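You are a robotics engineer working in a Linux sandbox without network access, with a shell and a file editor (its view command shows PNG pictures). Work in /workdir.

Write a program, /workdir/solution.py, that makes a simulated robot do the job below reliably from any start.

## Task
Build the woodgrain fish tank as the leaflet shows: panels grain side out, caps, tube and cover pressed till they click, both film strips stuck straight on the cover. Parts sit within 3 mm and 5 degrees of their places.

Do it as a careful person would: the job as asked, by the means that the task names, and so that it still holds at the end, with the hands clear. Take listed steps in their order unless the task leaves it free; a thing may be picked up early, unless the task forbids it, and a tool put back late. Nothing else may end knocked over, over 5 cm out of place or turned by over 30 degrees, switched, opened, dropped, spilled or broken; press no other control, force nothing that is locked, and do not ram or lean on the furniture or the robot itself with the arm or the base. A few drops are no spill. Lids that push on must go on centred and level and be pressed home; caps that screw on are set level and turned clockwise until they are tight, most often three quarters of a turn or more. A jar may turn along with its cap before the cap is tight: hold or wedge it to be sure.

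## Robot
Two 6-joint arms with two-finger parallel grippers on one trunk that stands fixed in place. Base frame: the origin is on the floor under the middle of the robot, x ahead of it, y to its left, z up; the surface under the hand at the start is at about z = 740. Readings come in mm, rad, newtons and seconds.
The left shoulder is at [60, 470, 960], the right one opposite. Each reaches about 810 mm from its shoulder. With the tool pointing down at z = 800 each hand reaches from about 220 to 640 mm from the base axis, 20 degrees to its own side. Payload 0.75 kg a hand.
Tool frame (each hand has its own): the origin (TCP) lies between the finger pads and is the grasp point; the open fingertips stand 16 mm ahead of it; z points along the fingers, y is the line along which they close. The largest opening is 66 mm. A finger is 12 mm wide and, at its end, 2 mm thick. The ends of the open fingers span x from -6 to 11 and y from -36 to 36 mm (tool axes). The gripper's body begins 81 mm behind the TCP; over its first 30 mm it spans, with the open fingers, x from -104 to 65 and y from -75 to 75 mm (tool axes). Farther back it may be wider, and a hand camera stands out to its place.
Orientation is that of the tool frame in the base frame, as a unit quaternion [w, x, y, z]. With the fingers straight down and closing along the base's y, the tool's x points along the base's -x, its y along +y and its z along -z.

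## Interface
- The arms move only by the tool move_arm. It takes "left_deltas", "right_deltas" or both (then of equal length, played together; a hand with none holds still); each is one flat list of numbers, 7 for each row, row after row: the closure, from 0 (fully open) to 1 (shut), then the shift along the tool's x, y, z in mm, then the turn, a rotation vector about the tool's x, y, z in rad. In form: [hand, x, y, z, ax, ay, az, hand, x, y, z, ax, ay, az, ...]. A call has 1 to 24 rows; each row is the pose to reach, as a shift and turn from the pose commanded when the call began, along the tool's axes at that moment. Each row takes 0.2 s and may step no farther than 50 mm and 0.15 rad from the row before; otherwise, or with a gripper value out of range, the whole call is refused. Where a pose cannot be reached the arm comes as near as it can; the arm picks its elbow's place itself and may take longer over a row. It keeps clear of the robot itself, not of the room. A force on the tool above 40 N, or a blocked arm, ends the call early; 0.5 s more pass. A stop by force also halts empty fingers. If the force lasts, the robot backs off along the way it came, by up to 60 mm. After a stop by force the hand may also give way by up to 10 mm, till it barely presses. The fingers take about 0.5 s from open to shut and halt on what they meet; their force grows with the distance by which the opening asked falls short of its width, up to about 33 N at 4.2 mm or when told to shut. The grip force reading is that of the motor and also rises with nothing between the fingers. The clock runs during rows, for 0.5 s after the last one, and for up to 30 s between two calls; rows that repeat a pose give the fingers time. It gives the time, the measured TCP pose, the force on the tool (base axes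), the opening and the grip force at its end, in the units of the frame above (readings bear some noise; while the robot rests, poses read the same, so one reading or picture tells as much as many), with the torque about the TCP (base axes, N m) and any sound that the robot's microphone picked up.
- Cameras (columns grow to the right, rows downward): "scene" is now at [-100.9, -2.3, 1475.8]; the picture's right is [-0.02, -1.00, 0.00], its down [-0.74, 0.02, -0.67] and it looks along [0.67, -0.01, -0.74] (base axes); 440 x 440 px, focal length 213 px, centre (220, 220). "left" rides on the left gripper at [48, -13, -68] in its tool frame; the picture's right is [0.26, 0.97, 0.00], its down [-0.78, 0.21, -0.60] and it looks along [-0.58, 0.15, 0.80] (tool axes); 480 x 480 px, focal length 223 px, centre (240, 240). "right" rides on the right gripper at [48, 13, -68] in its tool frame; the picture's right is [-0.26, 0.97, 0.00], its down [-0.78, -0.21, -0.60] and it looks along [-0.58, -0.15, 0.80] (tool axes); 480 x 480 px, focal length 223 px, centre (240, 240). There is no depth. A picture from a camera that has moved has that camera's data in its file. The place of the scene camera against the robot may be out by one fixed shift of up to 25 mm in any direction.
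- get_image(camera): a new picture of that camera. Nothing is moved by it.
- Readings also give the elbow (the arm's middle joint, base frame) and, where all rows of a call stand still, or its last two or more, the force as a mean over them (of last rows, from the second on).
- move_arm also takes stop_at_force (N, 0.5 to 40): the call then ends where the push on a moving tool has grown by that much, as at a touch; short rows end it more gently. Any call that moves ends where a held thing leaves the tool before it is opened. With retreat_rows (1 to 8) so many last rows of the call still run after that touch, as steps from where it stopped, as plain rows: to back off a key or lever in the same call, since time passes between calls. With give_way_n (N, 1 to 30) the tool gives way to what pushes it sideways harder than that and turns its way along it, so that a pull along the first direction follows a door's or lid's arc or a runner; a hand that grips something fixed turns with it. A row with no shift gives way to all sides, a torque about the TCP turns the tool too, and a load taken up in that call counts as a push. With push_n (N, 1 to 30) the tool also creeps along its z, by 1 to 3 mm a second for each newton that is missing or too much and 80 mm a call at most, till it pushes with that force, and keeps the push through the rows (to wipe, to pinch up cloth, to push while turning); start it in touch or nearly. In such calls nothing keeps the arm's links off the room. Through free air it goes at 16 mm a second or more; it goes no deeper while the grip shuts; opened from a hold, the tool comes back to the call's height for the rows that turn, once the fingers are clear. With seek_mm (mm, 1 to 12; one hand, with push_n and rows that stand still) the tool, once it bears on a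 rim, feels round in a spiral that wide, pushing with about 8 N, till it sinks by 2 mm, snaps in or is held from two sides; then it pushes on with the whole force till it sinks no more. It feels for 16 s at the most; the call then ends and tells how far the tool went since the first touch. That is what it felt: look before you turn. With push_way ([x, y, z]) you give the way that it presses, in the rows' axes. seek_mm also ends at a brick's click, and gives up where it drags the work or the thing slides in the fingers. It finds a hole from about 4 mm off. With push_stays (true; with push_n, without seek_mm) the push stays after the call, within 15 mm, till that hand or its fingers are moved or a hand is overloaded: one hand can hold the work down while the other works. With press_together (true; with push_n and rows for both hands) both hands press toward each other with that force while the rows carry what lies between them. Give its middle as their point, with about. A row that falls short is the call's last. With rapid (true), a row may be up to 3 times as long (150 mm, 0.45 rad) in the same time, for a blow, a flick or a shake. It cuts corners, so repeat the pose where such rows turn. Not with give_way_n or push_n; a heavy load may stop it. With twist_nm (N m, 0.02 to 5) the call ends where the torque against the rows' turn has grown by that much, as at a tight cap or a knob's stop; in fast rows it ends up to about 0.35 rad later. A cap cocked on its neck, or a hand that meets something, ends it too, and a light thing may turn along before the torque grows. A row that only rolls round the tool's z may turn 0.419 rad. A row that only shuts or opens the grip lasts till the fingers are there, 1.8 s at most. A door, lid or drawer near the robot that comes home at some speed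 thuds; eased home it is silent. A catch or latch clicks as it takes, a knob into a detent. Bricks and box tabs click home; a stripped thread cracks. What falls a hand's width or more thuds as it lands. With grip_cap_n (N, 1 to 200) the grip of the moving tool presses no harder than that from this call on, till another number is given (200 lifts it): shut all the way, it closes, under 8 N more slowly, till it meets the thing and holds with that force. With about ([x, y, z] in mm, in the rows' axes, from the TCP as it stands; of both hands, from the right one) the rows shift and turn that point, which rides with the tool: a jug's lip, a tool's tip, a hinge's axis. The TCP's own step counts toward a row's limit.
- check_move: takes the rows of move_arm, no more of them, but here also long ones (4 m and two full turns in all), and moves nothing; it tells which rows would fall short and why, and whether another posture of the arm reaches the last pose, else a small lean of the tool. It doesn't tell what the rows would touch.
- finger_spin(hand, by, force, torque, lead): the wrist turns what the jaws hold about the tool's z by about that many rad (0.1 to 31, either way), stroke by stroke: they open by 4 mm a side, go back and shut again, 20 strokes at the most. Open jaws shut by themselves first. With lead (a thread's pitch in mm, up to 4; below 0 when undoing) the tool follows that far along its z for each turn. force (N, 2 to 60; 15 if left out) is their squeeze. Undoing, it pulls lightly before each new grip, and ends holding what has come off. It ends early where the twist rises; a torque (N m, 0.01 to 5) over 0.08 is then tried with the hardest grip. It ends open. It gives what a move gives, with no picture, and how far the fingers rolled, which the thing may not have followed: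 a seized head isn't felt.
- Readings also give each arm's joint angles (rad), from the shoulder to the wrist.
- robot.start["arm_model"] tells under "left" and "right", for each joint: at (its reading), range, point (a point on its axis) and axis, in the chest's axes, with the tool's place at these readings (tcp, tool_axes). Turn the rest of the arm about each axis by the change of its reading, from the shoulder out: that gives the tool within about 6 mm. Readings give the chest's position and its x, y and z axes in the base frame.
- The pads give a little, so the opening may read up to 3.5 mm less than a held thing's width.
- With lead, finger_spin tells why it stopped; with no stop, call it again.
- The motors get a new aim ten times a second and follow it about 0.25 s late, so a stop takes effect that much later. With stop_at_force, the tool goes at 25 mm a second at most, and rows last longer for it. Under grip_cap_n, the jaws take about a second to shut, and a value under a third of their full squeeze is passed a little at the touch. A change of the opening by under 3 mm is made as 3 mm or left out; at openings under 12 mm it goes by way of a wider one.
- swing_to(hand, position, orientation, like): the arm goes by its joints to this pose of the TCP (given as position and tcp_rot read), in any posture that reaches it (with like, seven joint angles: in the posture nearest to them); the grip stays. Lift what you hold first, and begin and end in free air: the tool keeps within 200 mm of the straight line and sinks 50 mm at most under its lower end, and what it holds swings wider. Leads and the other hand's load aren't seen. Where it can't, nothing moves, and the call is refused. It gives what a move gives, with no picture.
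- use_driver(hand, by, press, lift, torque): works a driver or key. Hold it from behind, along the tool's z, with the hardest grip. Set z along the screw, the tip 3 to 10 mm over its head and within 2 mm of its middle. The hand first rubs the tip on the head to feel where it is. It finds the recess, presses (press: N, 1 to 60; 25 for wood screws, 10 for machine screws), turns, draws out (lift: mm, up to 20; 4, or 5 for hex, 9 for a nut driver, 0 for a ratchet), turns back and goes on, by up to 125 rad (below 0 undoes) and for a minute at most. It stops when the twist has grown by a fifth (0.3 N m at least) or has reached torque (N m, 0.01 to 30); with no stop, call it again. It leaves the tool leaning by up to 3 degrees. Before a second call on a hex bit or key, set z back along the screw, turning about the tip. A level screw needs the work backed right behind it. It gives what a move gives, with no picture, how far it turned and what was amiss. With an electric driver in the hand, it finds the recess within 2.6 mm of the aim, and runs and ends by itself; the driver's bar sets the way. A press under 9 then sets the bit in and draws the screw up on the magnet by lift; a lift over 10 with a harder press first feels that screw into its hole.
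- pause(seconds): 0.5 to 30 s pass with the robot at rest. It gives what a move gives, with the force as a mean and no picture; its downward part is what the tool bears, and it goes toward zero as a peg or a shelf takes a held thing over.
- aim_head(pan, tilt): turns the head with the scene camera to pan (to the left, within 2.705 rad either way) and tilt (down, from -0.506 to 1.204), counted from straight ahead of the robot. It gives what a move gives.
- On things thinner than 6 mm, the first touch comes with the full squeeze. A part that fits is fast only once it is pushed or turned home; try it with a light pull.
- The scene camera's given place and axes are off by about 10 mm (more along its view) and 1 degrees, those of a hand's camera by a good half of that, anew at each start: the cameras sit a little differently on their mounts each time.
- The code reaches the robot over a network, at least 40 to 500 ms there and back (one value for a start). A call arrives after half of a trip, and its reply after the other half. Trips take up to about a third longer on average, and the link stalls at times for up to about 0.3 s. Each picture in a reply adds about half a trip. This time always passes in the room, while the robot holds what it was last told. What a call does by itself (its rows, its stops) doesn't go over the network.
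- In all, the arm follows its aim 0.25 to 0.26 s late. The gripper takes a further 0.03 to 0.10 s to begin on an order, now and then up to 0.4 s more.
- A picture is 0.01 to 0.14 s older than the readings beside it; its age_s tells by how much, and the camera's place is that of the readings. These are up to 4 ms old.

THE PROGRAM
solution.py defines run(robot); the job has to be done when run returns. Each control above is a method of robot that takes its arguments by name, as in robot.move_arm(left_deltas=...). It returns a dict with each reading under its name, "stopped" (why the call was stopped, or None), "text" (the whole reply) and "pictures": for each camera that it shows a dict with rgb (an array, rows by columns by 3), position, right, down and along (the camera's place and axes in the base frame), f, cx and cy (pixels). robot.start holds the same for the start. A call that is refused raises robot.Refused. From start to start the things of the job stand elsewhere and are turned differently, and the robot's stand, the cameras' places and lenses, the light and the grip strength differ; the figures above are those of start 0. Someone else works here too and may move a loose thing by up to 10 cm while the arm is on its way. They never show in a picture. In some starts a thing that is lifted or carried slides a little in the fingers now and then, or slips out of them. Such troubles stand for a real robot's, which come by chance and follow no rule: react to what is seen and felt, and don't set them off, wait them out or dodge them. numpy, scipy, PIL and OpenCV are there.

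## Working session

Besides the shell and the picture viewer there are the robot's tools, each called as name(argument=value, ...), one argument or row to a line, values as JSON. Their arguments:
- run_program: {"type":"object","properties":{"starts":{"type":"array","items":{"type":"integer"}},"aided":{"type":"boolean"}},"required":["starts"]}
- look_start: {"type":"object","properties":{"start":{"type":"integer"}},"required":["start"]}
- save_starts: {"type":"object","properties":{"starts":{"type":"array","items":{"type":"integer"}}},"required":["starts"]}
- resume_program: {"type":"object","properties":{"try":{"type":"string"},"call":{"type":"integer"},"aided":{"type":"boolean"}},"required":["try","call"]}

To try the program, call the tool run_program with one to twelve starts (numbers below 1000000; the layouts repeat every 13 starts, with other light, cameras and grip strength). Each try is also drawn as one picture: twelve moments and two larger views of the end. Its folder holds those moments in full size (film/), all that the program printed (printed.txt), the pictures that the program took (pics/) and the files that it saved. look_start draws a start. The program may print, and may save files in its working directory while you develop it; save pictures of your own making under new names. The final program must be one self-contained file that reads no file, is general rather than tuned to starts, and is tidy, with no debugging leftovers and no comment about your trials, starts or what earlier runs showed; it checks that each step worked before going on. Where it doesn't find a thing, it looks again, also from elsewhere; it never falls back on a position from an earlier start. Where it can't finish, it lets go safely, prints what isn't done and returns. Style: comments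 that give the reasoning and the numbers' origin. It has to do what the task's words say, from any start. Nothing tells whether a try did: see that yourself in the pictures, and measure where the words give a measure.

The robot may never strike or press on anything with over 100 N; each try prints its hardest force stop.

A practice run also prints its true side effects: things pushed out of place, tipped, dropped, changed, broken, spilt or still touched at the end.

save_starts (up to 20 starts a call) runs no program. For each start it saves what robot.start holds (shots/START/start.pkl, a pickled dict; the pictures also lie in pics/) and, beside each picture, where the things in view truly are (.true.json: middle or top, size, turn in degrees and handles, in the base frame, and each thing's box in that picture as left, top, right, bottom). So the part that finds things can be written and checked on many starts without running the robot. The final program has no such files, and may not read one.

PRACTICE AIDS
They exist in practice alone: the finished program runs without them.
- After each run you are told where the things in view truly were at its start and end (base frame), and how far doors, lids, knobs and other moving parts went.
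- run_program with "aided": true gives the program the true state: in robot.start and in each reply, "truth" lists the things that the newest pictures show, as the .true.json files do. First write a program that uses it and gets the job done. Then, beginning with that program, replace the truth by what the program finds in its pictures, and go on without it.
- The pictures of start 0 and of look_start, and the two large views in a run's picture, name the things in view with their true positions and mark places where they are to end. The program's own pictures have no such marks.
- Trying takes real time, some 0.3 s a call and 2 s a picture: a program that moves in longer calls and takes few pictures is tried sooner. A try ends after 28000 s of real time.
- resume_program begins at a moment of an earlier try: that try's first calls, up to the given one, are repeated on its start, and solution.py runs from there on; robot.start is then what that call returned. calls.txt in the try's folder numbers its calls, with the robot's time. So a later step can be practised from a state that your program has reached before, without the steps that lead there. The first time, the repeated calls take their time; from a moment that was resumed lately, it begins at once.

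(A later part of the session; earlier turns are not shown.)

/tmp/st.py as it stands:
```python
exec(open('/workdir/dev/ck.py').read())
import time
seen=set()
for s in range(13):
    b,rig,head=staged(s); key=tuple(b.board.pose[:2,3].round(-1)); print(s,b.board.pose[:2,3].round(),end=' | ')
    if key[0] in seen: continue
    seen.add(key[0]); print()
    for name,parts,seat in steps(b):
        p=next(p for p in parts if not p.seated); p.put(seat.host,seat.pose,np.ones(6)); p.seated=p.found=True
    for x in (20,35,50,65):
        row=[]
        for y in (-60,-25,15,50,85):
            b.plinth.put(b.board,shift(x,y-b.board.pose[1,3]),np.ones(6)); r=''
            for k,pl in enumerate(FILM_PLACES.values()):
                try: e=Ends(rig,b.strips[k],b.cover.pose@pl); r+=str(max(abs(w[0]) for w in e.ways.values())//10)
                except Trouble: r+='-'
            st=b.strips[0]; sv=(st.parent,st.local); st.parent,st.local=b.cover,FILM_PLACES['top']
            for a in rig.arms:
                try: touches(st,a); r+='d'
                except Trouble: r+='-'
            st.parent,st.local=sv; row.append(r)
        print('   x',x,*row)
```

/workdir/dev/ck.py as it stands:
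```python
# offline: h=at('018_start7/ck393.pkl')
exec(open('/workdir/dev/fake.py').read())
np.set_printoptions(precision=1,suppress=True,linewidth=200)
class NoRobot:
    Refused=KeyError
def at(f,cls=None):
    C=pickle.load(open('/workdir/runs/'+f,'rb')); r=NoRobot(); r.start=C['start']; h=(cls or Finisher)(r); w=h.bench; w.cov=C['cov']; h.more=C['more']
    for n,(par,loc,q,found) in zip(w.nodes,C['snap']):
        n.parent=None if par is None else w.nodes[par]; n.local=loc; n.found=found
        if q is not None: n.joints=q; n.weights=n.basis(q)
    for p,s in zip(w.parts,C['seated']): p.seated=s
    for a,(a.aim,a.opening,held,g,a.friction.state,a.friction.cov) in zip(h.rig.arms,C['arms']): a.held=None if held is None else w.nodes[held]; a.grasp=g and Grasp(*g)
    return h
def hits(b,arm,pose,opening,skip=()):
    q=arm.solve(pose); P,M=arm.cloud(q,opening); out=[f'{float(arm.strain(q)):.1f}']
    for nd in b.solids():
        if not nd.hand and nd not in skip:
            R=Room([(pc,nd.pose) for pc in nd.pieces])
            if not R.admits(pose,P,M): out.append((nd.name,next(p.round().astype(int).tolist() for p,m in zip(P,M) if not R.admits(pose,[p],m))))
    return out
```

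run_program(
  starts=[57,58,61,62,63,64,68,73],
  aided=true,
)

```text
start 57: the program ran to its end; ended at 1793 s after 808 calls; force stops 0; side effects: aq cover on the floor; picture: runs/033_start57/film.png
truly, at the start (base frame, mm): fish tank plinth middle [483.0, 122.0, 777.0], turned -84.0 degrees; long woodgrain panel middle [394.0, 380.0, 777.0], turned -90.0 degrees; long woodgrain panel middle [432.0, 380.0, 777.0], turned -90.0 degrees; short woodgrain panel middle [318.0, 380.0, 777.0], turned -90.0 degrees; short woodgrain panel middle [356.0, 380.0, 777.0], turned -90.0 degrees; small clear tank middle [537.0, 370.0, 809.0], turned -90.0 degrees; small tank hood middle [599.0, -252.0, 764.0], turned 179.0 degrees; small woodgrain film strip middle [310.0, 100.0, 772.0], turned -90.0 degrees; small woodgrain film strip middle [365.0, 100.0, 772.0], turned -90.0 degrees; corner cap middle [323.0, -89.0, 758.0], turned 101.0 degrees; corner cap middle [588.0, -48.0, 758.0], turned 33.0 degrees; corner cap middle [605.0, -101.0, 758.0], turned -17.0 degrees; corner cap middle [633.0, -131.0, 748.0], turned -104.0 degrees; lamp tube middle [335.0, -200.0, 768.0], turned -90.0 degrees; light cover middle [417.0, -200.0, 764.0], turned -90.0 degrees; wooden tube rest middle [335.0, -200.0, 761.0], turned -90.0 degrees
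truly, at the end (base frame, mm): fish tank plinth middle [453.0, 22.0, 777.0], turned -89.0 degrees; long woodgrain panel middle [386.0, 21.0, 777.0], turned -89.0 degrees; short woodgrain panel middle [455.0, -86.0, 777.0], turned 1.0 degrees; small clear tank middle [453.0, 22.0, 817.0], turned -89.0 degrees; small tank hood middle [454.0, 23.0, 887.0], turned -89.0 degrees; small woodgrain film strip middle [309.0, 99.0, 772.0], turned -90.0 degrees; small woodgrain film strip middle [364.0, 100.0, 772.0], turned -90.0 degrees; lamp tube middle [489.0, 24.0, 892.0], turned -88.0 degrees; light cover middle [123.0, -299.0, 15.0], turned -114.0 degrees; wooden panel stand middle [378.0, 380.0, 758.0], turned -89.0 degrees; wooden tube rest middle [335.0, -200.0, 761.0], turned -90.0 degrees; folded teal t-shirt middle [479.0, -669.0, 769.0], turned -89.0 degrees; folded teal t-shirt middle [496.0, -664.0, 749.0], turned -91.0 degrees
Gave up: a part isn't in sight. Not done: the cover, laying the film strip on the top, pressing the film strip on the top, laying the film strip on the slope, pressing the film strip on the slope.
calls 808 pics 252 real 1758 in calls 1434

start 58: the program ran to its end; ended at 1297 s after 669 calls; force stops 0; side effects: none; picture: runs/033_start58/film.png
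truly, at the start (base frame, mm): fish tank plinth middle [545.0, 19.0, 777.0], turned -85.0 degrees; long woodgrain panel middle [444.0, 280.0, 777.0], turned -90.0 degrees; long woodgrain panel middle [482.0, 280.0, 777.0], turned -90.0 degrees; short woodgrain panel middle [368.0, 280.0, 777.0], turned -90.0 degrees; short woodgrain panel middle [406.0, 280.0, 777.0], turned -90.0 degrees; small clear tank middle [587.0, 270.0, 809.0], turned -90.0 degrees; small tank hood middle [627.0, -358.0, 764.0], turned 102.0 degrees; small woodgrain film strip middle [360.0, 0.0, 772.0], turned -90.0 degrees; small woodgrain film strip middle [415.0, 0.0, 772.0], turned -90.0 degrees; corner cap middle [327.0, -169.0, 758.0], turned -146.0 degrees; corner cap middle [559.0, -188.0, 758.0], turned -172.0 degrees; corner cap middle [492.0, -154.0, 758.0], turned 127.0 degrees; corner cap middle [618.0, -175.0, 758.0], turned -91.0 degrees; lamp tube middle [385.0, -300.0, 768.0], turned -90.0 degrees; light cover middle [467.0, -300.0, 764.0], turned -90.0 degrees; waxed film block middle [388.0, 0.0, 761.0], turned -90.0 degrees
truly, at the end (base frame, mm): fish tank plinth middle [516.0, 42.0, 777.0], turned -89.0 degrees; long woodgrain panel middle [449.0, 42.0, 777.0], turned -89.0 degrees; short woodgrain panel middle [514.0, 150.0, 777.0], turned -179.0 degrees; short woodgrain panel middle [517.0, -64.0, 777.0], turned 1.0 degrees; small clear tank middle [516.0, 43.0, 817.0], turned -89.0 degrees; small tank hood middle [517.0, 42.0, 887.0], turned -89.0 degrees; small woodgrain film strip middle [558.0, 43.0, 912.0], turned -89.0 degrees; small woodgrain film strip middle [530.0, 43.0, 901.0], turned -89.0 degrees; corner cap middle [447.0, 149.0, 807.0], turned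 -168.0 degrees; light cover middle [547.0, 42.0, 896.0], turned -89.0 degrees; wooden tube rest middle [387.0, -300.0, 761.0], turned -89.0 degrees; wooden panel stand middle [426.0, 281.0, 758.0], turned -90.0 degrees
The fish tank is built.
calls 669 pics 167 real 1297 in calls 1182

start 61: the program ran to its end; ended at 1440 s after 666 calls; force stops 0; side effects: none; picture: runs/033_start61/film.png
truly, at the start (base frame, mm): fish tank plinth middle [483.0, 58.0, 777.0], turned 87.0 degrees; long woodgrain panel middle [395.0, 324.0, 777.0], turned -90.0 degrees; long woodgrain panel middle [433.0, 324.0, 777.0], turned -90.0 degrees; short woodgrain panel middle [319.0, 324.0, 777.0], turned -90.0 degrees; short woodgrain panel middle [357.0, 324.0, 777.0], turned -90.0 degrees; small clear tank middle [538.0, 313.0, 809.0], turned -90.0 degrees; small tank hood middle [538.0, -257.0, 764.0], turned -90.0 degrees; small woodgrain film strip middle [309.0, 44.0, 772.0], turned -90.0 degrees; small woodgrain film strip middle [364.0, 44.0, 772.0], turned -90.0 degrees; corner cap middle [287.0, -153.0, 758.0], turned 79.0 degrees; corner cap middle [385.0, -129.0, 758.0], turned 89.0 degrees; corner cap middle [566.0, -88.0, 758.0], turned 179.0 degrees; corner cap middle [439.0, -131.0, 758.0], turned 167.0 degrees; lamp tube middle [333.0, -256.0, 768.0], turned -90.0 degrees; light cover middle [415.0, -256.0, 764.0], turned -90.0 degrees; wooden tube rest middle [333.0, -256.0, 761.0], turned -90.0 degrees
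truly, at the end (base frame, mm): fish tank plinth middle [492.0, -14.0, 777.0], turned 111.0 degrees; long woodgrain panel middle [554.0, 10.0, 777.0], turned 111.0 degrees; long woodgrain panel middle [429.0, -37.0, 777.0], turned -69.0 degrees; short woodgrain panel middle [454.0, 87.0, 777.0], turned -159.0 degrees; small clear tank middle [492.0, -15.0, 817.0], turned -69.0 degrees; small tank hood middle [491.0, -16.0, 887.0], turned -69.0 degrees; small woodgrain film strip middle [528.0, 0.0, 911.0], turned -69.0 degrees; small woodgrain film strip middle [368.0, 43.0, 772.0], turned -90.0 degrees; corner cap middle [517.0, 111.0, 807.0], turned -157.0 degrees; corner cap middle [467.0, -138.0, 807.0], turned 163.0 degrees; corner cap middle [391.0, 63.0, 807.0], turned 103.0 degrees; light cover middle [519.0, -5.0, 896.0], turned -69.0 degrees; wooden panel stand middle [375.0, 324.0, 758.0], turned -90.0 degrees; wooden tube rest middle [335.0, -256.0, 761.0], turned -90.0 degrees; folded teal t-shirt middle [479.0, -719.0, 769.0], turned -89.0 degrees; folded teal t-shirt middle [496.0, -714.0, 749.0], turned -91.0 degrees
Gave up: no hand can take it there. Not done: laying the film strip on the slope, pressing the film strip on the slope.
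calls 666 pics 170 real 1437 in calls 1230

start 62: the program ran to its end; ended at 1429 s after 675 calls; force stops 0; side effects: none; picture: runs/033_start62/film.png
truly, at the start (base frame, mm): fish tank plinth middle [500.0, 50.0, 777.0], turned -90.0 degrees; long woodgrain panel middle [394.0, 330.0, 777.0], turned -90.0 degrees; long woodgrain panel middle [432.0, 330.0, 777.0], turned -90.0 degrees; short woodgrain panel middle [318.0, 330.0, 777.0], turned -90.0 degrees; short woodgrain panel middle [356.0, 330.0, 777.0], turned -90.0 degrees; small clear tank middle [537.0, 320.0, 809.0], turned -90.0 degrees; small tank hood middle [590.0, -252.0, 764.0], turned -5.0 degrees; small woodgrain film strip middle [310.0, 50.0, 772.0], turned -90.0 degrees; small woodgrain film strip middle [365.0, 50.0, 772.0], turned -90.0 degrees; corner cap middle [286.0, -157.0, 758.0], turned 114.0 degrees; corner cap middle [426.0, -113.0, 758.0], turned -43.0 degrees; corner cap middle [525.0, -123.0, 758.0], turned 102.0 degrees; corner cap middle [471.0, -126.0, 758.0], turned 11.0 degrees; lamp tube middle [335.0, -250.0, 768.0], turned -90.0 degrees; light cover middle [417.0, -250.0, 764.0], turned -90.0 degrees; waxed film block middle [338.0, 50.0, 761.0], turned -90.0 degrees
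truly, at the end (base frame, mm): fish tank plinth middle [474.0, 15.0, 777.0], turned -86.0 degrees; long woodgrain panel middle [541.0, 20.0, 777.0], turned 94.0 degrees; long woodgrain panel middle [407.0, 10.0, 777.0], turned -86.0 degrees; short woodgrain panel middle [465.0, 122.0, 777.0], turned -176.0 degrees; short woodgrain panel middle [482.0, -91.0, 777.0], turned 4.0 degrees; small clear tank middle [474.0, 14.0, 817.0], turned -86.0 degrees; small tank hood middle [475.0, 13.0, 887.0], turned -86.0 degrees; small woodgrain film strip middle [516.0, 18.0, 912.0], turned -85.0 degrees; small woodgrain film strip middle [489.0, 14.0, 902.0], turned -85.0 degrees; corner cap middle [398.0, 117.0, 807.0], turned -45.0 degrees; light cover middle [505.0, 15.0, 896.0], turned -86.0 degrees; wooden panel stand middle [380.0, 330.0, 758.0], turned -90.0 degrees; wooden tube rest middle [334.0, -250.0, 761.0], turned -90.0 degrees; folded teal t-shirt middle [479.0, -719.0, 769.0], turned -89.0 degrees; folded teal t-shirt middle [496.0, -714.0, 749.0], turned -91.0 degrees
The fish tank is built.
calls 675 pics 163 real 1458 in calls 1323

start 63: the program ran to its end; ended at 1508 s after 717 calls; force stops 0; side effects: none; picture: runs/033_start63/film.png
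truly, at the start (base frame, mm): fish tank plinth middle [500.0, 50.0, 777.0], turned -90.0 degrees; long woodgrain panel middle [394.0, 330.0, 777.0], turned -90.0 degrees; long woodgrain panel middle [432.0, 330.0, 777.0], turned -90.0 degrees; short woodgrain panel middle [318.0, 330.0, 777.0], turned -90.0 degrees; short woodgrain panel middle [356.0, 330.0, 777.0], turned -90.0 degrees; small clear tank middle [537.0, 320.0, 809.0], turned -90.0 degrees; small tank hood middle [641.0, -266.0, 763.0], turned 5.0 degrees; small woodgrain film strip middle [310.0, 50.0, 772.0], turned -90.0 degrees; small woodgrain film strip middle [365.0, 50.0, 772.0], turned -90.0 degrees; corner cap middle [356.0, -74.0, 758.0], turned -114.0 degrees; corner cap middle [513.0, -93.0, 758.0], turned -157.0 degrees; corner cap middle [422.0, -114.0, 758.0], turned -76.0 degrees; corner cap middle [596.0, -125.0, 758.0], turned 163.0 degrees; lamp tube middle [335.0, -250.0, 768.0], turned -90.0 degrees; light cover middle [451.0, -264.0, 764.0], turned 101.0 degrees; waxed film block middle [337.0, 50.0, 761.0], turned -90.0 degrees
truly, at the end (base frame, mm): fish tank plinth middle [470.0, 21.0, 777.0], turned -85.0 degrees; long woodgrain panel middle [536.0, 28.0, 777.0], turned 95.0 degrees; long woodgrain panel middle [403.0, 15.0, 777.0], turned -85.0 degrees; short woodgrain panel middle [461.0, 128.0, 777.0], turned -175.0 degrees; short woodgrain panel middle [480.0, -85.0, 777.0], turned 5.0 degrees; small clear tank middle [470.0, 21.0, 817.0], turned -85.0 degrees; small tank hood middle [470.0, 20.0, 887.0], turned -85.0 degrees; small woodgrain film strip middle [510.0, 23.0, 912.0], turned -84.0 degrees; small woodgrain film strip middle [483.0, 20.0, 901.0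], turned -85.0 degrees; corner cap middle [393.0, 122.0, 807.0], turned -169.0 degrees; light cover middle [499.0, 22.0, 896.0], turned -85.0 degrees; wooden panel stand middle [375.0, 331.0, 758.0], turned -90.0 degrees; wooden tube rest middle [337.0, -250.0, 761.0], turned -90.0 degrees; folded teal t-shirt middle [479.0, -719.0, 769.0], turned -89.0 degrees; folded teal t-shirt middle [496.0, -714.0, 749.0], turned -91.0 degrees
The fish tank is built.
calls 717 pics 172 real 1527 in calls 1375

start 64: the program ran to its end; ended at 1091 s after 568 calls; force stops 0; side effects: none; picture: runs/033_start64/film.png
truly, at the start (base frame, mm): fish tank plinth middle [550.0, 0.0, 777.0], turned -90.0 degrees; long woodgrain panel middle [444.0, 280.0, 777.0], turned -90.0 degrees; long woodgrain panel middle [482.0, 280.0, 777.0], turned -90.0 degrees; short woodgrain panel middle [368.0, 280.0, 777.0], turned -90.0 degrees; short woodgrain panel middle [406.0, 280.0, 777.0], turned -90.0 degrees; small clear tank middle [587.0, 270.0, 809.0], turned -90.0 degrees; small tank hood middle [669.0, -363.0, 764.0], turned -58.0 degrees; small woodgrain film strip middle [360.0, 0.0, 772.0], turned -90.0 degrees; small woodgrain film strip middle [415.0, 0.0, 772.0], turned -90.0 degrees; corner cap middle [329.0, -261.0, 758.0], turned 141.0 degrees; corner cap middle [397.0, -194.0, 758.0], turned -180.0 degrees; corner cap middle [393.0, -143.0, 758.0], turned -158.0 degrees; corner cap middle [631.0, -152.0, 758.0], turned -153.0 degrees; lamp tube middle [385.0, -300.0, 768.0], turned -90.0 degrees; light cover middle [467.0, -300.0, 764.0], turned -90.0 degrees; waxed film block middle [388.0, 0.0, 761.0], turned -90.0 degrees
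truly, at the end (base frame, mm): fish tank plinth middle [514.0, -23.0, 777.0], turned -92.0 degrees; long woodgrain panel middle [447.0, -20.0, 777.0], turned -92.0 degrees; short woodgrain panel middle [518.0, 83.0, 777.0], turned 178.0 degrees; short woodgrain panel middle [510.0, -130.0, 777.0], turned -2.0 degrees; small clear tank middle [514.0, -24.0, 817.0], turned -92.0 degrees; small tank hood middle [513.0, -25.0, 887.0], turned -92.0 degrees; small woodgrain film strip middle [554.0, -27.0, 911.0], turned -92.0 degrees; small woodgrain film strip middle [526.0, -26.0, 901.0], turned -92.0 degrees; corner cap middle [443.0, -128.0, 807.0], turned -111.0 degrees; light cover middle [543.0, -26.0, 896.0], turned -92.0 degrees; wooden tube rest middle [385.0, -300.0, 761.0], turned -90.0 degrees; wooden panel stand middle [422.0, 281.0, 758.0], turned -90.0 degrees
The fish tank is built.
calls 568 pics 147 real 1108 in calls 1004

start 68: the program ran to its end; ended at 53 s after 29 calls; force stops 0; side effects: none; picture: runs/033_start68/film.png
truly, at the start (base frame, mm): fish tank plinth middle [546.0, 25.0, 777.0], turned -81.0 degrees; long woodgrain panel middle [444.0, 280.0, 777.0], turned -90.0 degrees; long woodgrain panel middle [482.0, 280.0, 777.0], turned -90.0 degrees; short woodgrain panel middle [368.0, 280.0, 777.0], turned -90.0 degrees; short woodgrain panel middle [406.0, 280.0, 777.0], turned -90.0 degrees; small clear tank middle [587.0, 270.0, 809.0], turned -90.0 degrees; small tank hood middle [676.0, -338.0, 763.0], turned -94.0 degrees; small woodgrain film strip middle [360.0, 0.0, 772.0], turned -90.0 degrees; small woodgrain film strip middle [415.0, 0.0, 772.0], turned -90.0 degrees; corner cap middle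 [384.0, 86.0, 758.0], turned -150.0 degrees; corner cap middle [561.0, -138.0, 758.0], turned 163.0 degrees; corner cap middle [519.0, -217.0, 758.0], turned 96.0 degrees; corner cap middle [592.0, -173.0, 758.0], turned 12.0 degrees; lamp tube middle [385.0, -300.0, 768.0], turned -90.0 degrees; light cover middle [467.0, -300.0, 764.0], turned -90.0 degrees; wooden tube rest middle [385.0, -300.0, 761.0], turned -90.0 degrees
truly, at the end (base frame, mm): fish tank plinth middle [546.0, 25.0, 777.0], turned -81.0 degrees; long woodgrain panel middle [444.0, 280.0, 777.0], turned -90.0 degrees; long woodgrain panel middle [482.0, 280.0, 777.0], turned -90.0 degrees; short woodgrain panel middle [368.0, 280.0, 777.0], turned -90.0 degrees; short woodgrain panel middle [406.0, 280.0, 777.0], turned -90.0 degrees; small clear tank middle [587.0, 270.0, 809.0], turned -90.0 degrees; small tank hood middle [676.0, -338.0, 763.0], turned -94.0 degrees; small woodgrain film strip middle [360.0, 0.0, 772.0], turned -90.0 degrees; small woodgrain film strip middle [415.0, 0.0, 772.0], turned -90.0 degrees; lamp tube middle [385.0, -300.0, 768.0], turned -90.0 degrees; light cover middle [467.0, -300.0, 764.0], turned -90.0 degrees; wooden tube rest middle [385.0, -300.0, 761.0], turned -90.0 degrees; wooden panel stand middle [427.0, 280.0, 758.0], turned -90.0 degrees
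Gave up: no hand can take it there. Not done: the plinth, the back panel, the front panel, the right panel, the left panel, the back left cap, the back right cap, the front left cap, the front right cap, the tank, the hood, the tube, the cover, laying the film strip on the top, pressing the film strip on the top, laying the film strip on the slope, pressing the film strip on the slope.
calls 29 pics 13 real 114 in calls 44

start 73: the program ran to its end; ended at 1688 s after 761 calls; force stops 0; side effects: none; picture: runs/033_start73/film.png
truly, at the start (base frame, mm): fish tank plinth middle [565.0, 31.0, 777.0], turned 88.0 degrees; long woodgrain panel middle [444.0, 330.0, 777.0], turned -90.0 degrees; long woodgrain panel middle [482.0, 330.0, 777.0], turned -90.0 degrees; short woodgrain panel middle [368.0, 330.0, 777.0], turned -90.0 degrees; short woodgrain panel middle [406.0, 330.0, 777.0], turned -90.0 degrees; small clear tank middle [587.0, 320.0, 809.0], turned -90.0 degrees; small tank hood middle [612.0, -297.0, 764.0], turned -96.0 degrees; small woodgrain film strip middle [360.0, 50.0, 772.0], turned -90.0 degrees; small woodgrain film strip middle [415.0, 50.0, 772.0], turned -90.0 degrees; corner cap middle [373.0, -40.0, 758.0], turned -10.0 degrees; corner cap middle [415.0, -102.0, 758.0], turned -90.0 degrees; corner cap middle [615.0, -139.0, 758.0], turned 172.0 degrees; corner cap middle [576.0, -116.0, 758.0], turned 153.0 degrees; lamp tube middle [385.0, -250.0, 768.0], turned -90.0 degrees; light cover middle [467.0, -250.0, 764.0], turned -90.0 degrees; waxed film block middle [388.0, 50.0, 761.0], turned -90.0 degrees
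truly, at the end (base frame, mm): fish tank plinth middle [538.0, 23.0, 777.0], turned 100.0 degrees; long woodgrain panel middle [472.0, 12.0, 777.0], turned -80.0 degrees; short woodgrain panel middle [519.0, 129.0, 777.0], turned -170.0 degrees; small clear tank middle [539.0, 24.0, 817.0], turned -80.0 degrees; small tank hood middle [539.0, 23.0, 887.0], turned -80.0 degrees; small woodgrain film strip middle [581.0, 30.0, 912.0], turned -80.0 degrees; small woodgrain film strip middle [552.0, 26.0, 902.0], turned -80.0 degrees; corner cap middle [623.0, -71.0, 807.0], turned -44.0 degrees; corner cap middle [453.0, 118.0, 807.0], turned 131.0 degrees; light cover middle [568.0, 28.0, 896.0], turned -80.0 degrees; wooden panel stand middle [420.0, 331.0, 758.0], turned -91.0 degrees; wooden tube rest middle [385.0, -250.0, 761.0], turned -90.0 degrees; folded teal t-shirt middle [529.0, -719.0, 769.0], turned -89.0 degrees
The fish tank is built.
calls 761 pics 202 real 1725 in calls 1588
```

```bash
cd /workdir && ls && wc -l src/*.py && python3 dev/st.py 033 2>&1 | tail -40
```

```text
bak
dev
exp
pics
runs
shots
solution.py
src
start0
t.py
t2.py
tr.py
v
   150 src/10_geom.py
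    75 src/20_shapes.py
   140 src/25_parts.py
   375 src/30_vision.py
   225 src/40_arm.py
   165 src/45_bench.py
   176 src/50_find.py
   230 src/55_plan.py
   179 src/60_skills.py
   161 src/65_handle.py
   283 src/70_build.py
   250 src/75_film.py
    39 src/80_job.py
  2448 total
57 | cap@172:9p,4,4p | cap@202:4p,2p | cap@247:6p,3,3p,2p | !the cap won't click@286 | cap@295:2p,1p | !the cap won't click@335 | cap@344:7p,2,2p | !the cap needed a closer look@376 | cap@405:8p,2,2p,2p | !the cap won't click@449 | cap@459:7p,2,2p,1p | !the cap won't click@501 | cap@512:8p,2,1p | hood@568:3p,2,1p,1p | >> 24 (right hand): the held thing left the tool; the commande@631 | !stopped on the way@631 | !a part isn't in sight@663
58 | !the long panel has turned in the f@57 | cap@192:8p,2,2p | cap@222:4p,2p | >> 1 (right hand): the held thing left the tool; the commanded@256 | cap@268:9p,2,2p,2p | lost cap@307 | !the cap needed a closer look@315 | cap@351:8p,8p,2,2p | hood@428:2p,1,2p,2p | cover@500:2p,1,2p
61 | cap@176:2p,2p | cap@248:8p,2,2p,2p | cap@311:9p,8p,2,2p | lost hood@360 | !the hood has been moved@360 | hood@382:1p,2,1p,1p | >> 5 (right hand): the held thing left the tool; the commanded@443 | !stopped on the way@443 | cover@465:2p,0,1p | !no room for a hand at the film str@561 | !out of reach@641 | !no room for a hand at the film str@666 | !no hand can take it there@666 | !no room for a hand at the film str@666 | !no hand can take it there@666 | !no room for a hand at the film str@666 | !no hand can take it there@666 | !no room for a hand at the film str@666 | !no hand can take it there@666 | !no room for a hand at the film str@666 | !no hand can take it there@666 | !no room for a hand at the film str@666 | !no hand can take it there@666
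62 | cap@187:8p,2,1p | cap@217:9p,9p,9p,9p,8p,9,9,8p,8p,8 | cap@296:2p,2p | hood@364:2p,1,2p,2p | cover@429:2p,2,1p | !no room for a hand at the film str@527
63 | cap@212:8p,2,1p | !the cap needed a closer look@249 | cap@257:6p,2,2p,1p | cap@306:9p,9p,9p,3,2p | hood@384:2p,1,1p,1p | cover@447:0p,0,0p | !no room for a hand at the film str@546
64 | cap@181:7p,2,2p | cap@210:7p,1,1p,1p | cap@288:7p,2,1p | hood@340:1p,1,1p,1p | cover@402:1p,1,0p
68 | !no hand can take it there@29
73 | !the long panel won't go home@89 | lost panel@184 | lost strip@257 | cap@269:8p,2,3p,2p | cap@319:8p,2,2p,2p | cap@396:8p,2,2p | hood@451:2p,2,2p,2p | tube@486:17,18,22 | !the tube won't go home@511 | cover@540:1p,1,1p | !no room for a hand at the film str@635
```

```bash
cd /workdir && cat src/70_build.py
```

```text
# ----------------------------------------------------------------------------
# Fitting parts into their seats
# ----------------------------------------------------------------------------

# A part's place: its pose on the host, the way in (poses against that one), the height
# under which it counts as entered, and whether it has to be pressed till it clicks.
Seat = collections.namedtuple("Seat", "host pose way entered clicks")

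HOME = 4.5  # a part that is home may still look up to so high above its place
SEATED = [0.8, 0.8, 0.4, 0.3, 0.3, 0.5]  # its play there, in mm and degrees


def straight_way(first, last):
    return [shift(z=first), shift(z=last)]


def tilted_way(length, entry, lead):
    """For a part with 1 mm of play lengthwise, too little to hit: one end goes in ahead and short
    of its stop, is pushed up to that, and so leaves all the play to the other end."""
    tilt = turn(0, -lead / length)
    return [shift(0, -2.5, entry + 6 + lead / 2) @ tilt, shift(0, -2.5, entry + lead / 5) @ tilt,
            shift(0, 2, entry - lead / 6) @ tilt, shift(0, 1.5, entry - lead)]


def height(part, seat):
    """How far the part's highest end is above its place."""
    return (apply(part.pose, part.skin) - apply(seat.host.pose @ seat.pose, part.skin))[:, 2].max()


def beside(part, seat):
    """Whether the part's foot has gone past its seat on the outside; a panel's would then be 7 mm off."""
    foot = part.skin[part.skin[:, 2] < part.skin[:, 2].min() + 1]
    return np.linalg.norm((apply(part.pose, foot) - apply(seat.host.pose @ seat.pose, foot))[:, :2], axis=1).max() > 4.5


def distance(part, seat):
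    return np.linalg.norm(apply(part.pose, part.middle) - apply(seat.host.pose @ seat.pose, part.middle))


class Builder(Handler):
    def stations(self):
        """Places to which the plinth can be slid, the best first. The arms' reaches overlap
        only near the robot and its middle line, where the plinth just leaves room round the film."""
        bench, plinth = self.bench, self.bench.plinth
        room, rim = Room(standing(bench, plinth)), plinth.skin[plinth.skin[:, 2] > 7]
        best = bench.board.pose @ shift(20, 15 - bench.board.pose[1, 3])
        if np.linalg.norm(untwist(inv(best) @ plinth.pose) * [1, 1, 0, 0, 0, 200]) < 30:
            yield plinth.pose
        # From any nearer to the film, it would have to be slid away again at the end.
        grid = itertools.product(range(-15, 76, 15), range(-45, 76, 15))
        for x, y in sorted(grid, key=lambda at: np.hypot(max(1.3 * at[0] - 5, -3.5 * at[0]), at[1])):
            way = untwist(inv(plinth.pose) @ best @ shift(x, y))
            if all(room.admits(plinth.pose @ twist(way * share), rim, 5 * share) for share in np.linspace(1, 0.2, 9)):
                yield best @ shift(x, y)

    def place_plinth(self, effort, terms=((10, np.inf), (5, np.inf))):
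        """Slides the plinth to the first station that serves for what comes next. If possible that is
        on the given terms: the slide may end so many mm off, and the effort stays under so much."""
        plinth = self.bench.plinth

        def effort_at(station):
            local, plinth.local = plinth.local, inv(plinth.parent.pose) @ station
            try:
                return effort()
            except Trouble:
                return np.inf
            finally:
                plinth.local = local

        for miss, most in (*terms, (0, np.inf)):
            for station in self.stations():
                if all(effort_at(station @ shift(*aside)) < most for aside in set(itertools.product(span(miss), span(miss)))):
                    return self.shift_plinth(station)
        raise Trouble("no hand can take it there")

    def shift_plinth(self, goal):
        """It trails behind the corner by which it is dragged, so each pull takes the one that is farthest out."""
        plinth = self.bench.plinth
        handles = [plinth] + [part for part in self.bench.panels + self.bench.caps if part.seated]
        for near_enough in (4, 10, 12, 12):
            way = untwist(inv(plinth.pose) @ goal)
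            if np.linalg.norm(way * [1, 1, 0, 0, 0, 120]) < near_enough:
                return
            hands = [(arm, grasp._replace(pose=pose, penalty=grasp.penalty - np.linalg.norm((goal - plinth.pose) @ pose[:, 3]) / 8))
                     for arm in self.rig.arms if not arm.held for part in handles for grasp in part.grasps
                     for pose in [inv(plinth.pose) @ part.pose @ grasp.pose]]
            room = Room(standing(self.bench))
            here = Holds(plinth, hands, [plinth.pose], room)
            options = (leg for share in (1, 0.5) for leg in legs(here, Holds(plinth, hands, [plinth.pose @ twist(way * share)], room)))
            leg = next(options, None)
            require(leg, "no hand can take hold of the plinth")
            self.slide(plinth, leg)

    def goals(self, part, seat):
        pose = seat.host.pose @ seat.pose
        return [pose @ spin for spin in turned(np.eye(4), 0, 360, 15)] if part.small else [pose]

    def effort(self, part, seat):
        """The cost of the best hold on the part, in the seat or where it is, whichever is worse."""
        hands = [(arm, grasp) for arm in self.rig.arms for grasp in part.grasps]
        room = Room(standing(self.bench, part))
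        places = [self.goals(part, seat)] + ([] if part.hand else [[part.pose]])
        return max(next((leg.cost / 2 for leg in legs(holds, holds)), np.inf)
                   for holds in (Holds(part, hands, poses, room) for poses in places))

    def best_route(self, parts, seat):
        parts = [part for part in parts if part.hand or np.isfinite(self.effort(part, seat))]
        for regrip in (False, True):
            routes = {part: plan_route(part, self.goals(part, seat), self.rig.arms, regrip) for part in parts}
            if any(routes.values()):
                return min((option for option in routes.items() if option[1]), key=lambda option: sum(leg.cost for leg in option[1]))
        return None, None

    def advance(self, parts, seat):
        """Takes the next step that brings one of the parts toward the seat. Tells whether it is in."""
        if any(part.seated and distance(part, seat) < 14 for part in parts):
            return True
        self.take_stock(seat.host, *parts)
        loose = [part for part in parts if part.found and not part.seated]
        require(loose and seat.host.found, "a part isn't in sight")
        # A part that is in a hand or on the seat goes before its likes.
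        loose = [part for part in loose if part.hand] or [part for part in loose if distance(part, seat) < 14] or loose
        if seat.clicks and distance(loose[0], seat) < 6 and not loose[0].hand and not loose[0].balked:
            return self.press_home(loose[0], seat)
        part, route = self.best_route(loose, seat)
        if not route:
            self.place_plinth(lambda: min(self.effort(part, seat) for part in loose))
            part, route = self.best_route(loose, seat)
        for arm in self.rig.arms:
            if arm.held and (not route or arm.held.balked >= (1 if arm.held.stands else 2)):
                return self.give_up_grip(arm)
        require(route, "no hand can take it there")
        leg = route[0]
        if not part.hand:
            self.pick(part, leg.arm, leg.grasp)
        elif len(route) == 1:
            self.insert(leg.arm, seat._replace(pose=inv(seat.host.pose) @ leg.goal))
        elif part.stands:
            self.set_down(leg.arm, leg.goal)
        else:
            self.hand_over(*route)
        return False

    def persist(self, step, *args):
        """Repeats a step till it says that it is done, mending troubles on the way."""
        troubles = []
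        for _ in range(30):
            try:
                if step(*args):
                    return
            except (Trouble, self.robot.Refused, np.linalg.LinAlgError) as trouble:
                troubles.append(str(trouble))
                self.recover()
                require(troubles.count(troubles[-1]) < 6, troubles[-1])
        raise Trouble("it gets no farther")

    def push(self, arm, force, pose=None, offsets=((0, 0),) * 3):
        """Bears down at the present height, where the hand is or at offsets from a pose."""
        pose = arm.tool.pose if pose is None else pose
        drop = (apply(arm.tool.pose, TIP) - apply(pose, TIP))[2]
        self.rig.command({arm: [arm.pushing(shift(x, y, drop) @ pose, -force * EZ) for x, y in offsets]})

    def ease(self, arm):
        """Takes the push off, but for a trace that keeps the arm from springing back up."""
        self.push(arm, 0.15)

    def press(self, arm, most):
        """Pushes ever harder till something clicks or the fingers slip."""
        clicks, start = self.rig.clicks, arm.tool.pose
        for force in range(8, most + 1, 4):
            self.push(arm, force, start)
            if self.rig.clicks > clicks or np.linalg.norm(apply(arm.tool.pose, TIP) - apply(start, TIP)) > 3.5:
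                break

    def press_home(self, part, seat):
        """Presses on top of a part that sits in its seat. By the task it clicks at 25 N
        at the latest; the joints' friction may take 10 N more."""
        hands = [(arm, grasp) for arm in self.rig.arms for grasp in part.presses]
        holds, clicks = Holds(part, hands, [part.pose], Room(standing(self.bench, part))), self.rig.clicks
        for leg in itertools.islice(legs(holds, holds), 1):
            shifts = self.approach(part, leg.arm, leg.grasp._replace(pose=shift(z=2) @ leg.grasp.pose))
            self.rig.follow({leg.arm: leg.arm.line(shift(z=-1) @ part.pose @ leg.grasp.pose)}, 15, free=False)
            self.push(leg.arm, 3)
            if self.rig.clicks == clicks:
                self.press(leg.arm, 36)
            self.ease(leg.arm)
            self.bench.plinth.unsettle(1.5)
            if self.rig.clicks > clicks:
                part.seated = True
                part.put(seat.host, seat.pose, SEATED)
            self.withdraw(leg.arm, shifts)
            self.look(leg.arm.camera)
        part.balked += not part.seated
        require(part.seated, f"the {part.name} won't click")
        return True

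    def rub(self, arm, seat, at_least):
        """Circles ever wider round the aim under a light push, till a part that stands on its seat's rim drops
        in. The soft arm takes up most of these circles; the part goes round by a millimetre or two."""
        angles = np.linspace(0, 2.5 * np.pi, 13)
        aim, clicks = seat.host.pose @ seat.pose @ inv(arm.held.local), self.rig.clicks
        for count in range(1, 6):
            self.push(arm, 4, aim, 1.2 * count * np.c_[np.cos(angles), np.sin(angles)])
            self.push(arm, 6)
            if self.rig.clicks > clicks or (count >= at_least and height(arm.held, seat) < seat.entered):
                break

    def insert(self, arm, seat):
        part, rig, clicks = arm.held, self.rig, self.rig.clicks
        shallow = seat.entered < HOME  # too much so to see whether the part has entered

        def tool(offset):
            return seat.host.pose @ seat.pose @ offset @ inv(part.local)

        def clicked():
            return seat.clicks and rig.clicks > clicks

        def lower_than(limit):
            part.unsettle(1)
            self.bench.plinth.unsettle(1.5)
            self.look(camera)
            return clicked() or (height(part, seat) < limit and not beside(part, seat))

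        self.make_way_for(arm)
        self.travel(arm, arm.solve(tool(shift(z=part.rise))))
        self.look(arm.camera)
        camera = self.watch(arm, part, seat.host, seat.host.pose @ seat.pose)
        self.look(camera)
        # Where it catches, it is tried again about a millimetre off the aim.
        for attempt, mm in enumerate((0, 0.3, 0.8)):
            self.reach(arm, tool(seat.way[0]), 40, tries=1)
            self.look(arm.camera)
            self.look(camera)
            require(seat.host.found, "the work has been moved")
            require(arm.feels(arm.grasp), f"the {part.name} has slipped out")
            if not Room(standing(self.bench), 0).admits_arm(arm, arm.solve(tool(shift(z=2))), arm.width):
                part.balked += 1
                raise Trouble(f"the {part.name} has turned in the fingers")
            aside = shift(*self.bench.random.normal(0, mm, 2))
            rig.follow({arm: arm.line(*(tool(aside @ pose) for pose in seat.way[1:]))}, 15, free=False)
            if not lower_than(seat.entered) or (shallow and not clicked()):
                if seat.entered > 10:
                    continue  # rubbed, a panel, the tank or the tube would only swing round between the pads
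                self.rub(arm, seat, shallow * (3 + attempt))
                if not lower_than(max(seat.entered, HOME)):
                    continue
            if seat.way[-1][2, 3] > 5:
                rig.follow({arm: arm.line(tool(shift(z=1)))}, 30, free=False)
            self.push(arm, 3)
            if seat.clicks and not clicked():
                self.press(arm, 16 if part.small else 28)  # as much as the grip bears
            if clicked() or (lower_than(HOME) and not (shallow and seat.clicks and attempt < 2)):
                break
        else:
            part.unsettle(3)
            part.balked += 1
            raise Trouble(f"the {part.name} won't go home")
        self.ease(arm)
        part.seated = clicked() or not seat.clicks
        self.let_go(arm, seat.host, seat.pose, SEATED)
        part.seated |= clicked()
        if not part.seated:
            part.doubt([0, 0, 1.5, 2, 2, 0])
        self.bench.plinth.unsettle(1.5)
        self.look(camera)


def steps(bench):
    """The leaflet's steps 2 to 8: what is to be done, the parts that can serve, and the seat."""
    plinth, (x, y) = bench.plinth, POSTS[0]
    for name, parts, yaw, out in (("back", bench.panels[2:], 180, x), ("front", bench.panels[2:], 0, x),
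                                  ("right", bench.panels[:2], 90, y), ("left", bench.panels[:2], -90, y)):
        way = tilted_way(np.ptp(parts[0].skin[:, 1]), 40, 12)
        yield f"the {name} panel", parts, Seat(plinth, turn(2, yaw * DEG) @ shift(-out, 0, FLOOR), way, 37, False)
    for name, post in zip(("back left", "back right", "front left", "front right"), POSTS):
        yield f"the {name} cap", bench.caps, Seat(plinth, shift(*post, POST_TOP), straight_way(16, 2.5), 5, True)
    way = tilted_way(200, 40, 12)
    yield "the tank", [bench.tank], Seat(plinth, shift(z=FLOOR), [shift(z=14) @ way[0], *way], 37, False)
    yield "the hood", [bench.hood], Seat(bench.tank, shift(z=115), straight_way(12, -0.5), 2.7, False)
    yield "the tube", [bench.tube], Seat(bench.hood, shift(LAMP, 0, 20), tilted_way(136, 19, 9), 16, True)
    yield "the cover", [bench.cover], Seat(bench.hood, shift(PADS, 0, 9), straight_way(28, 0), 3, True)
```

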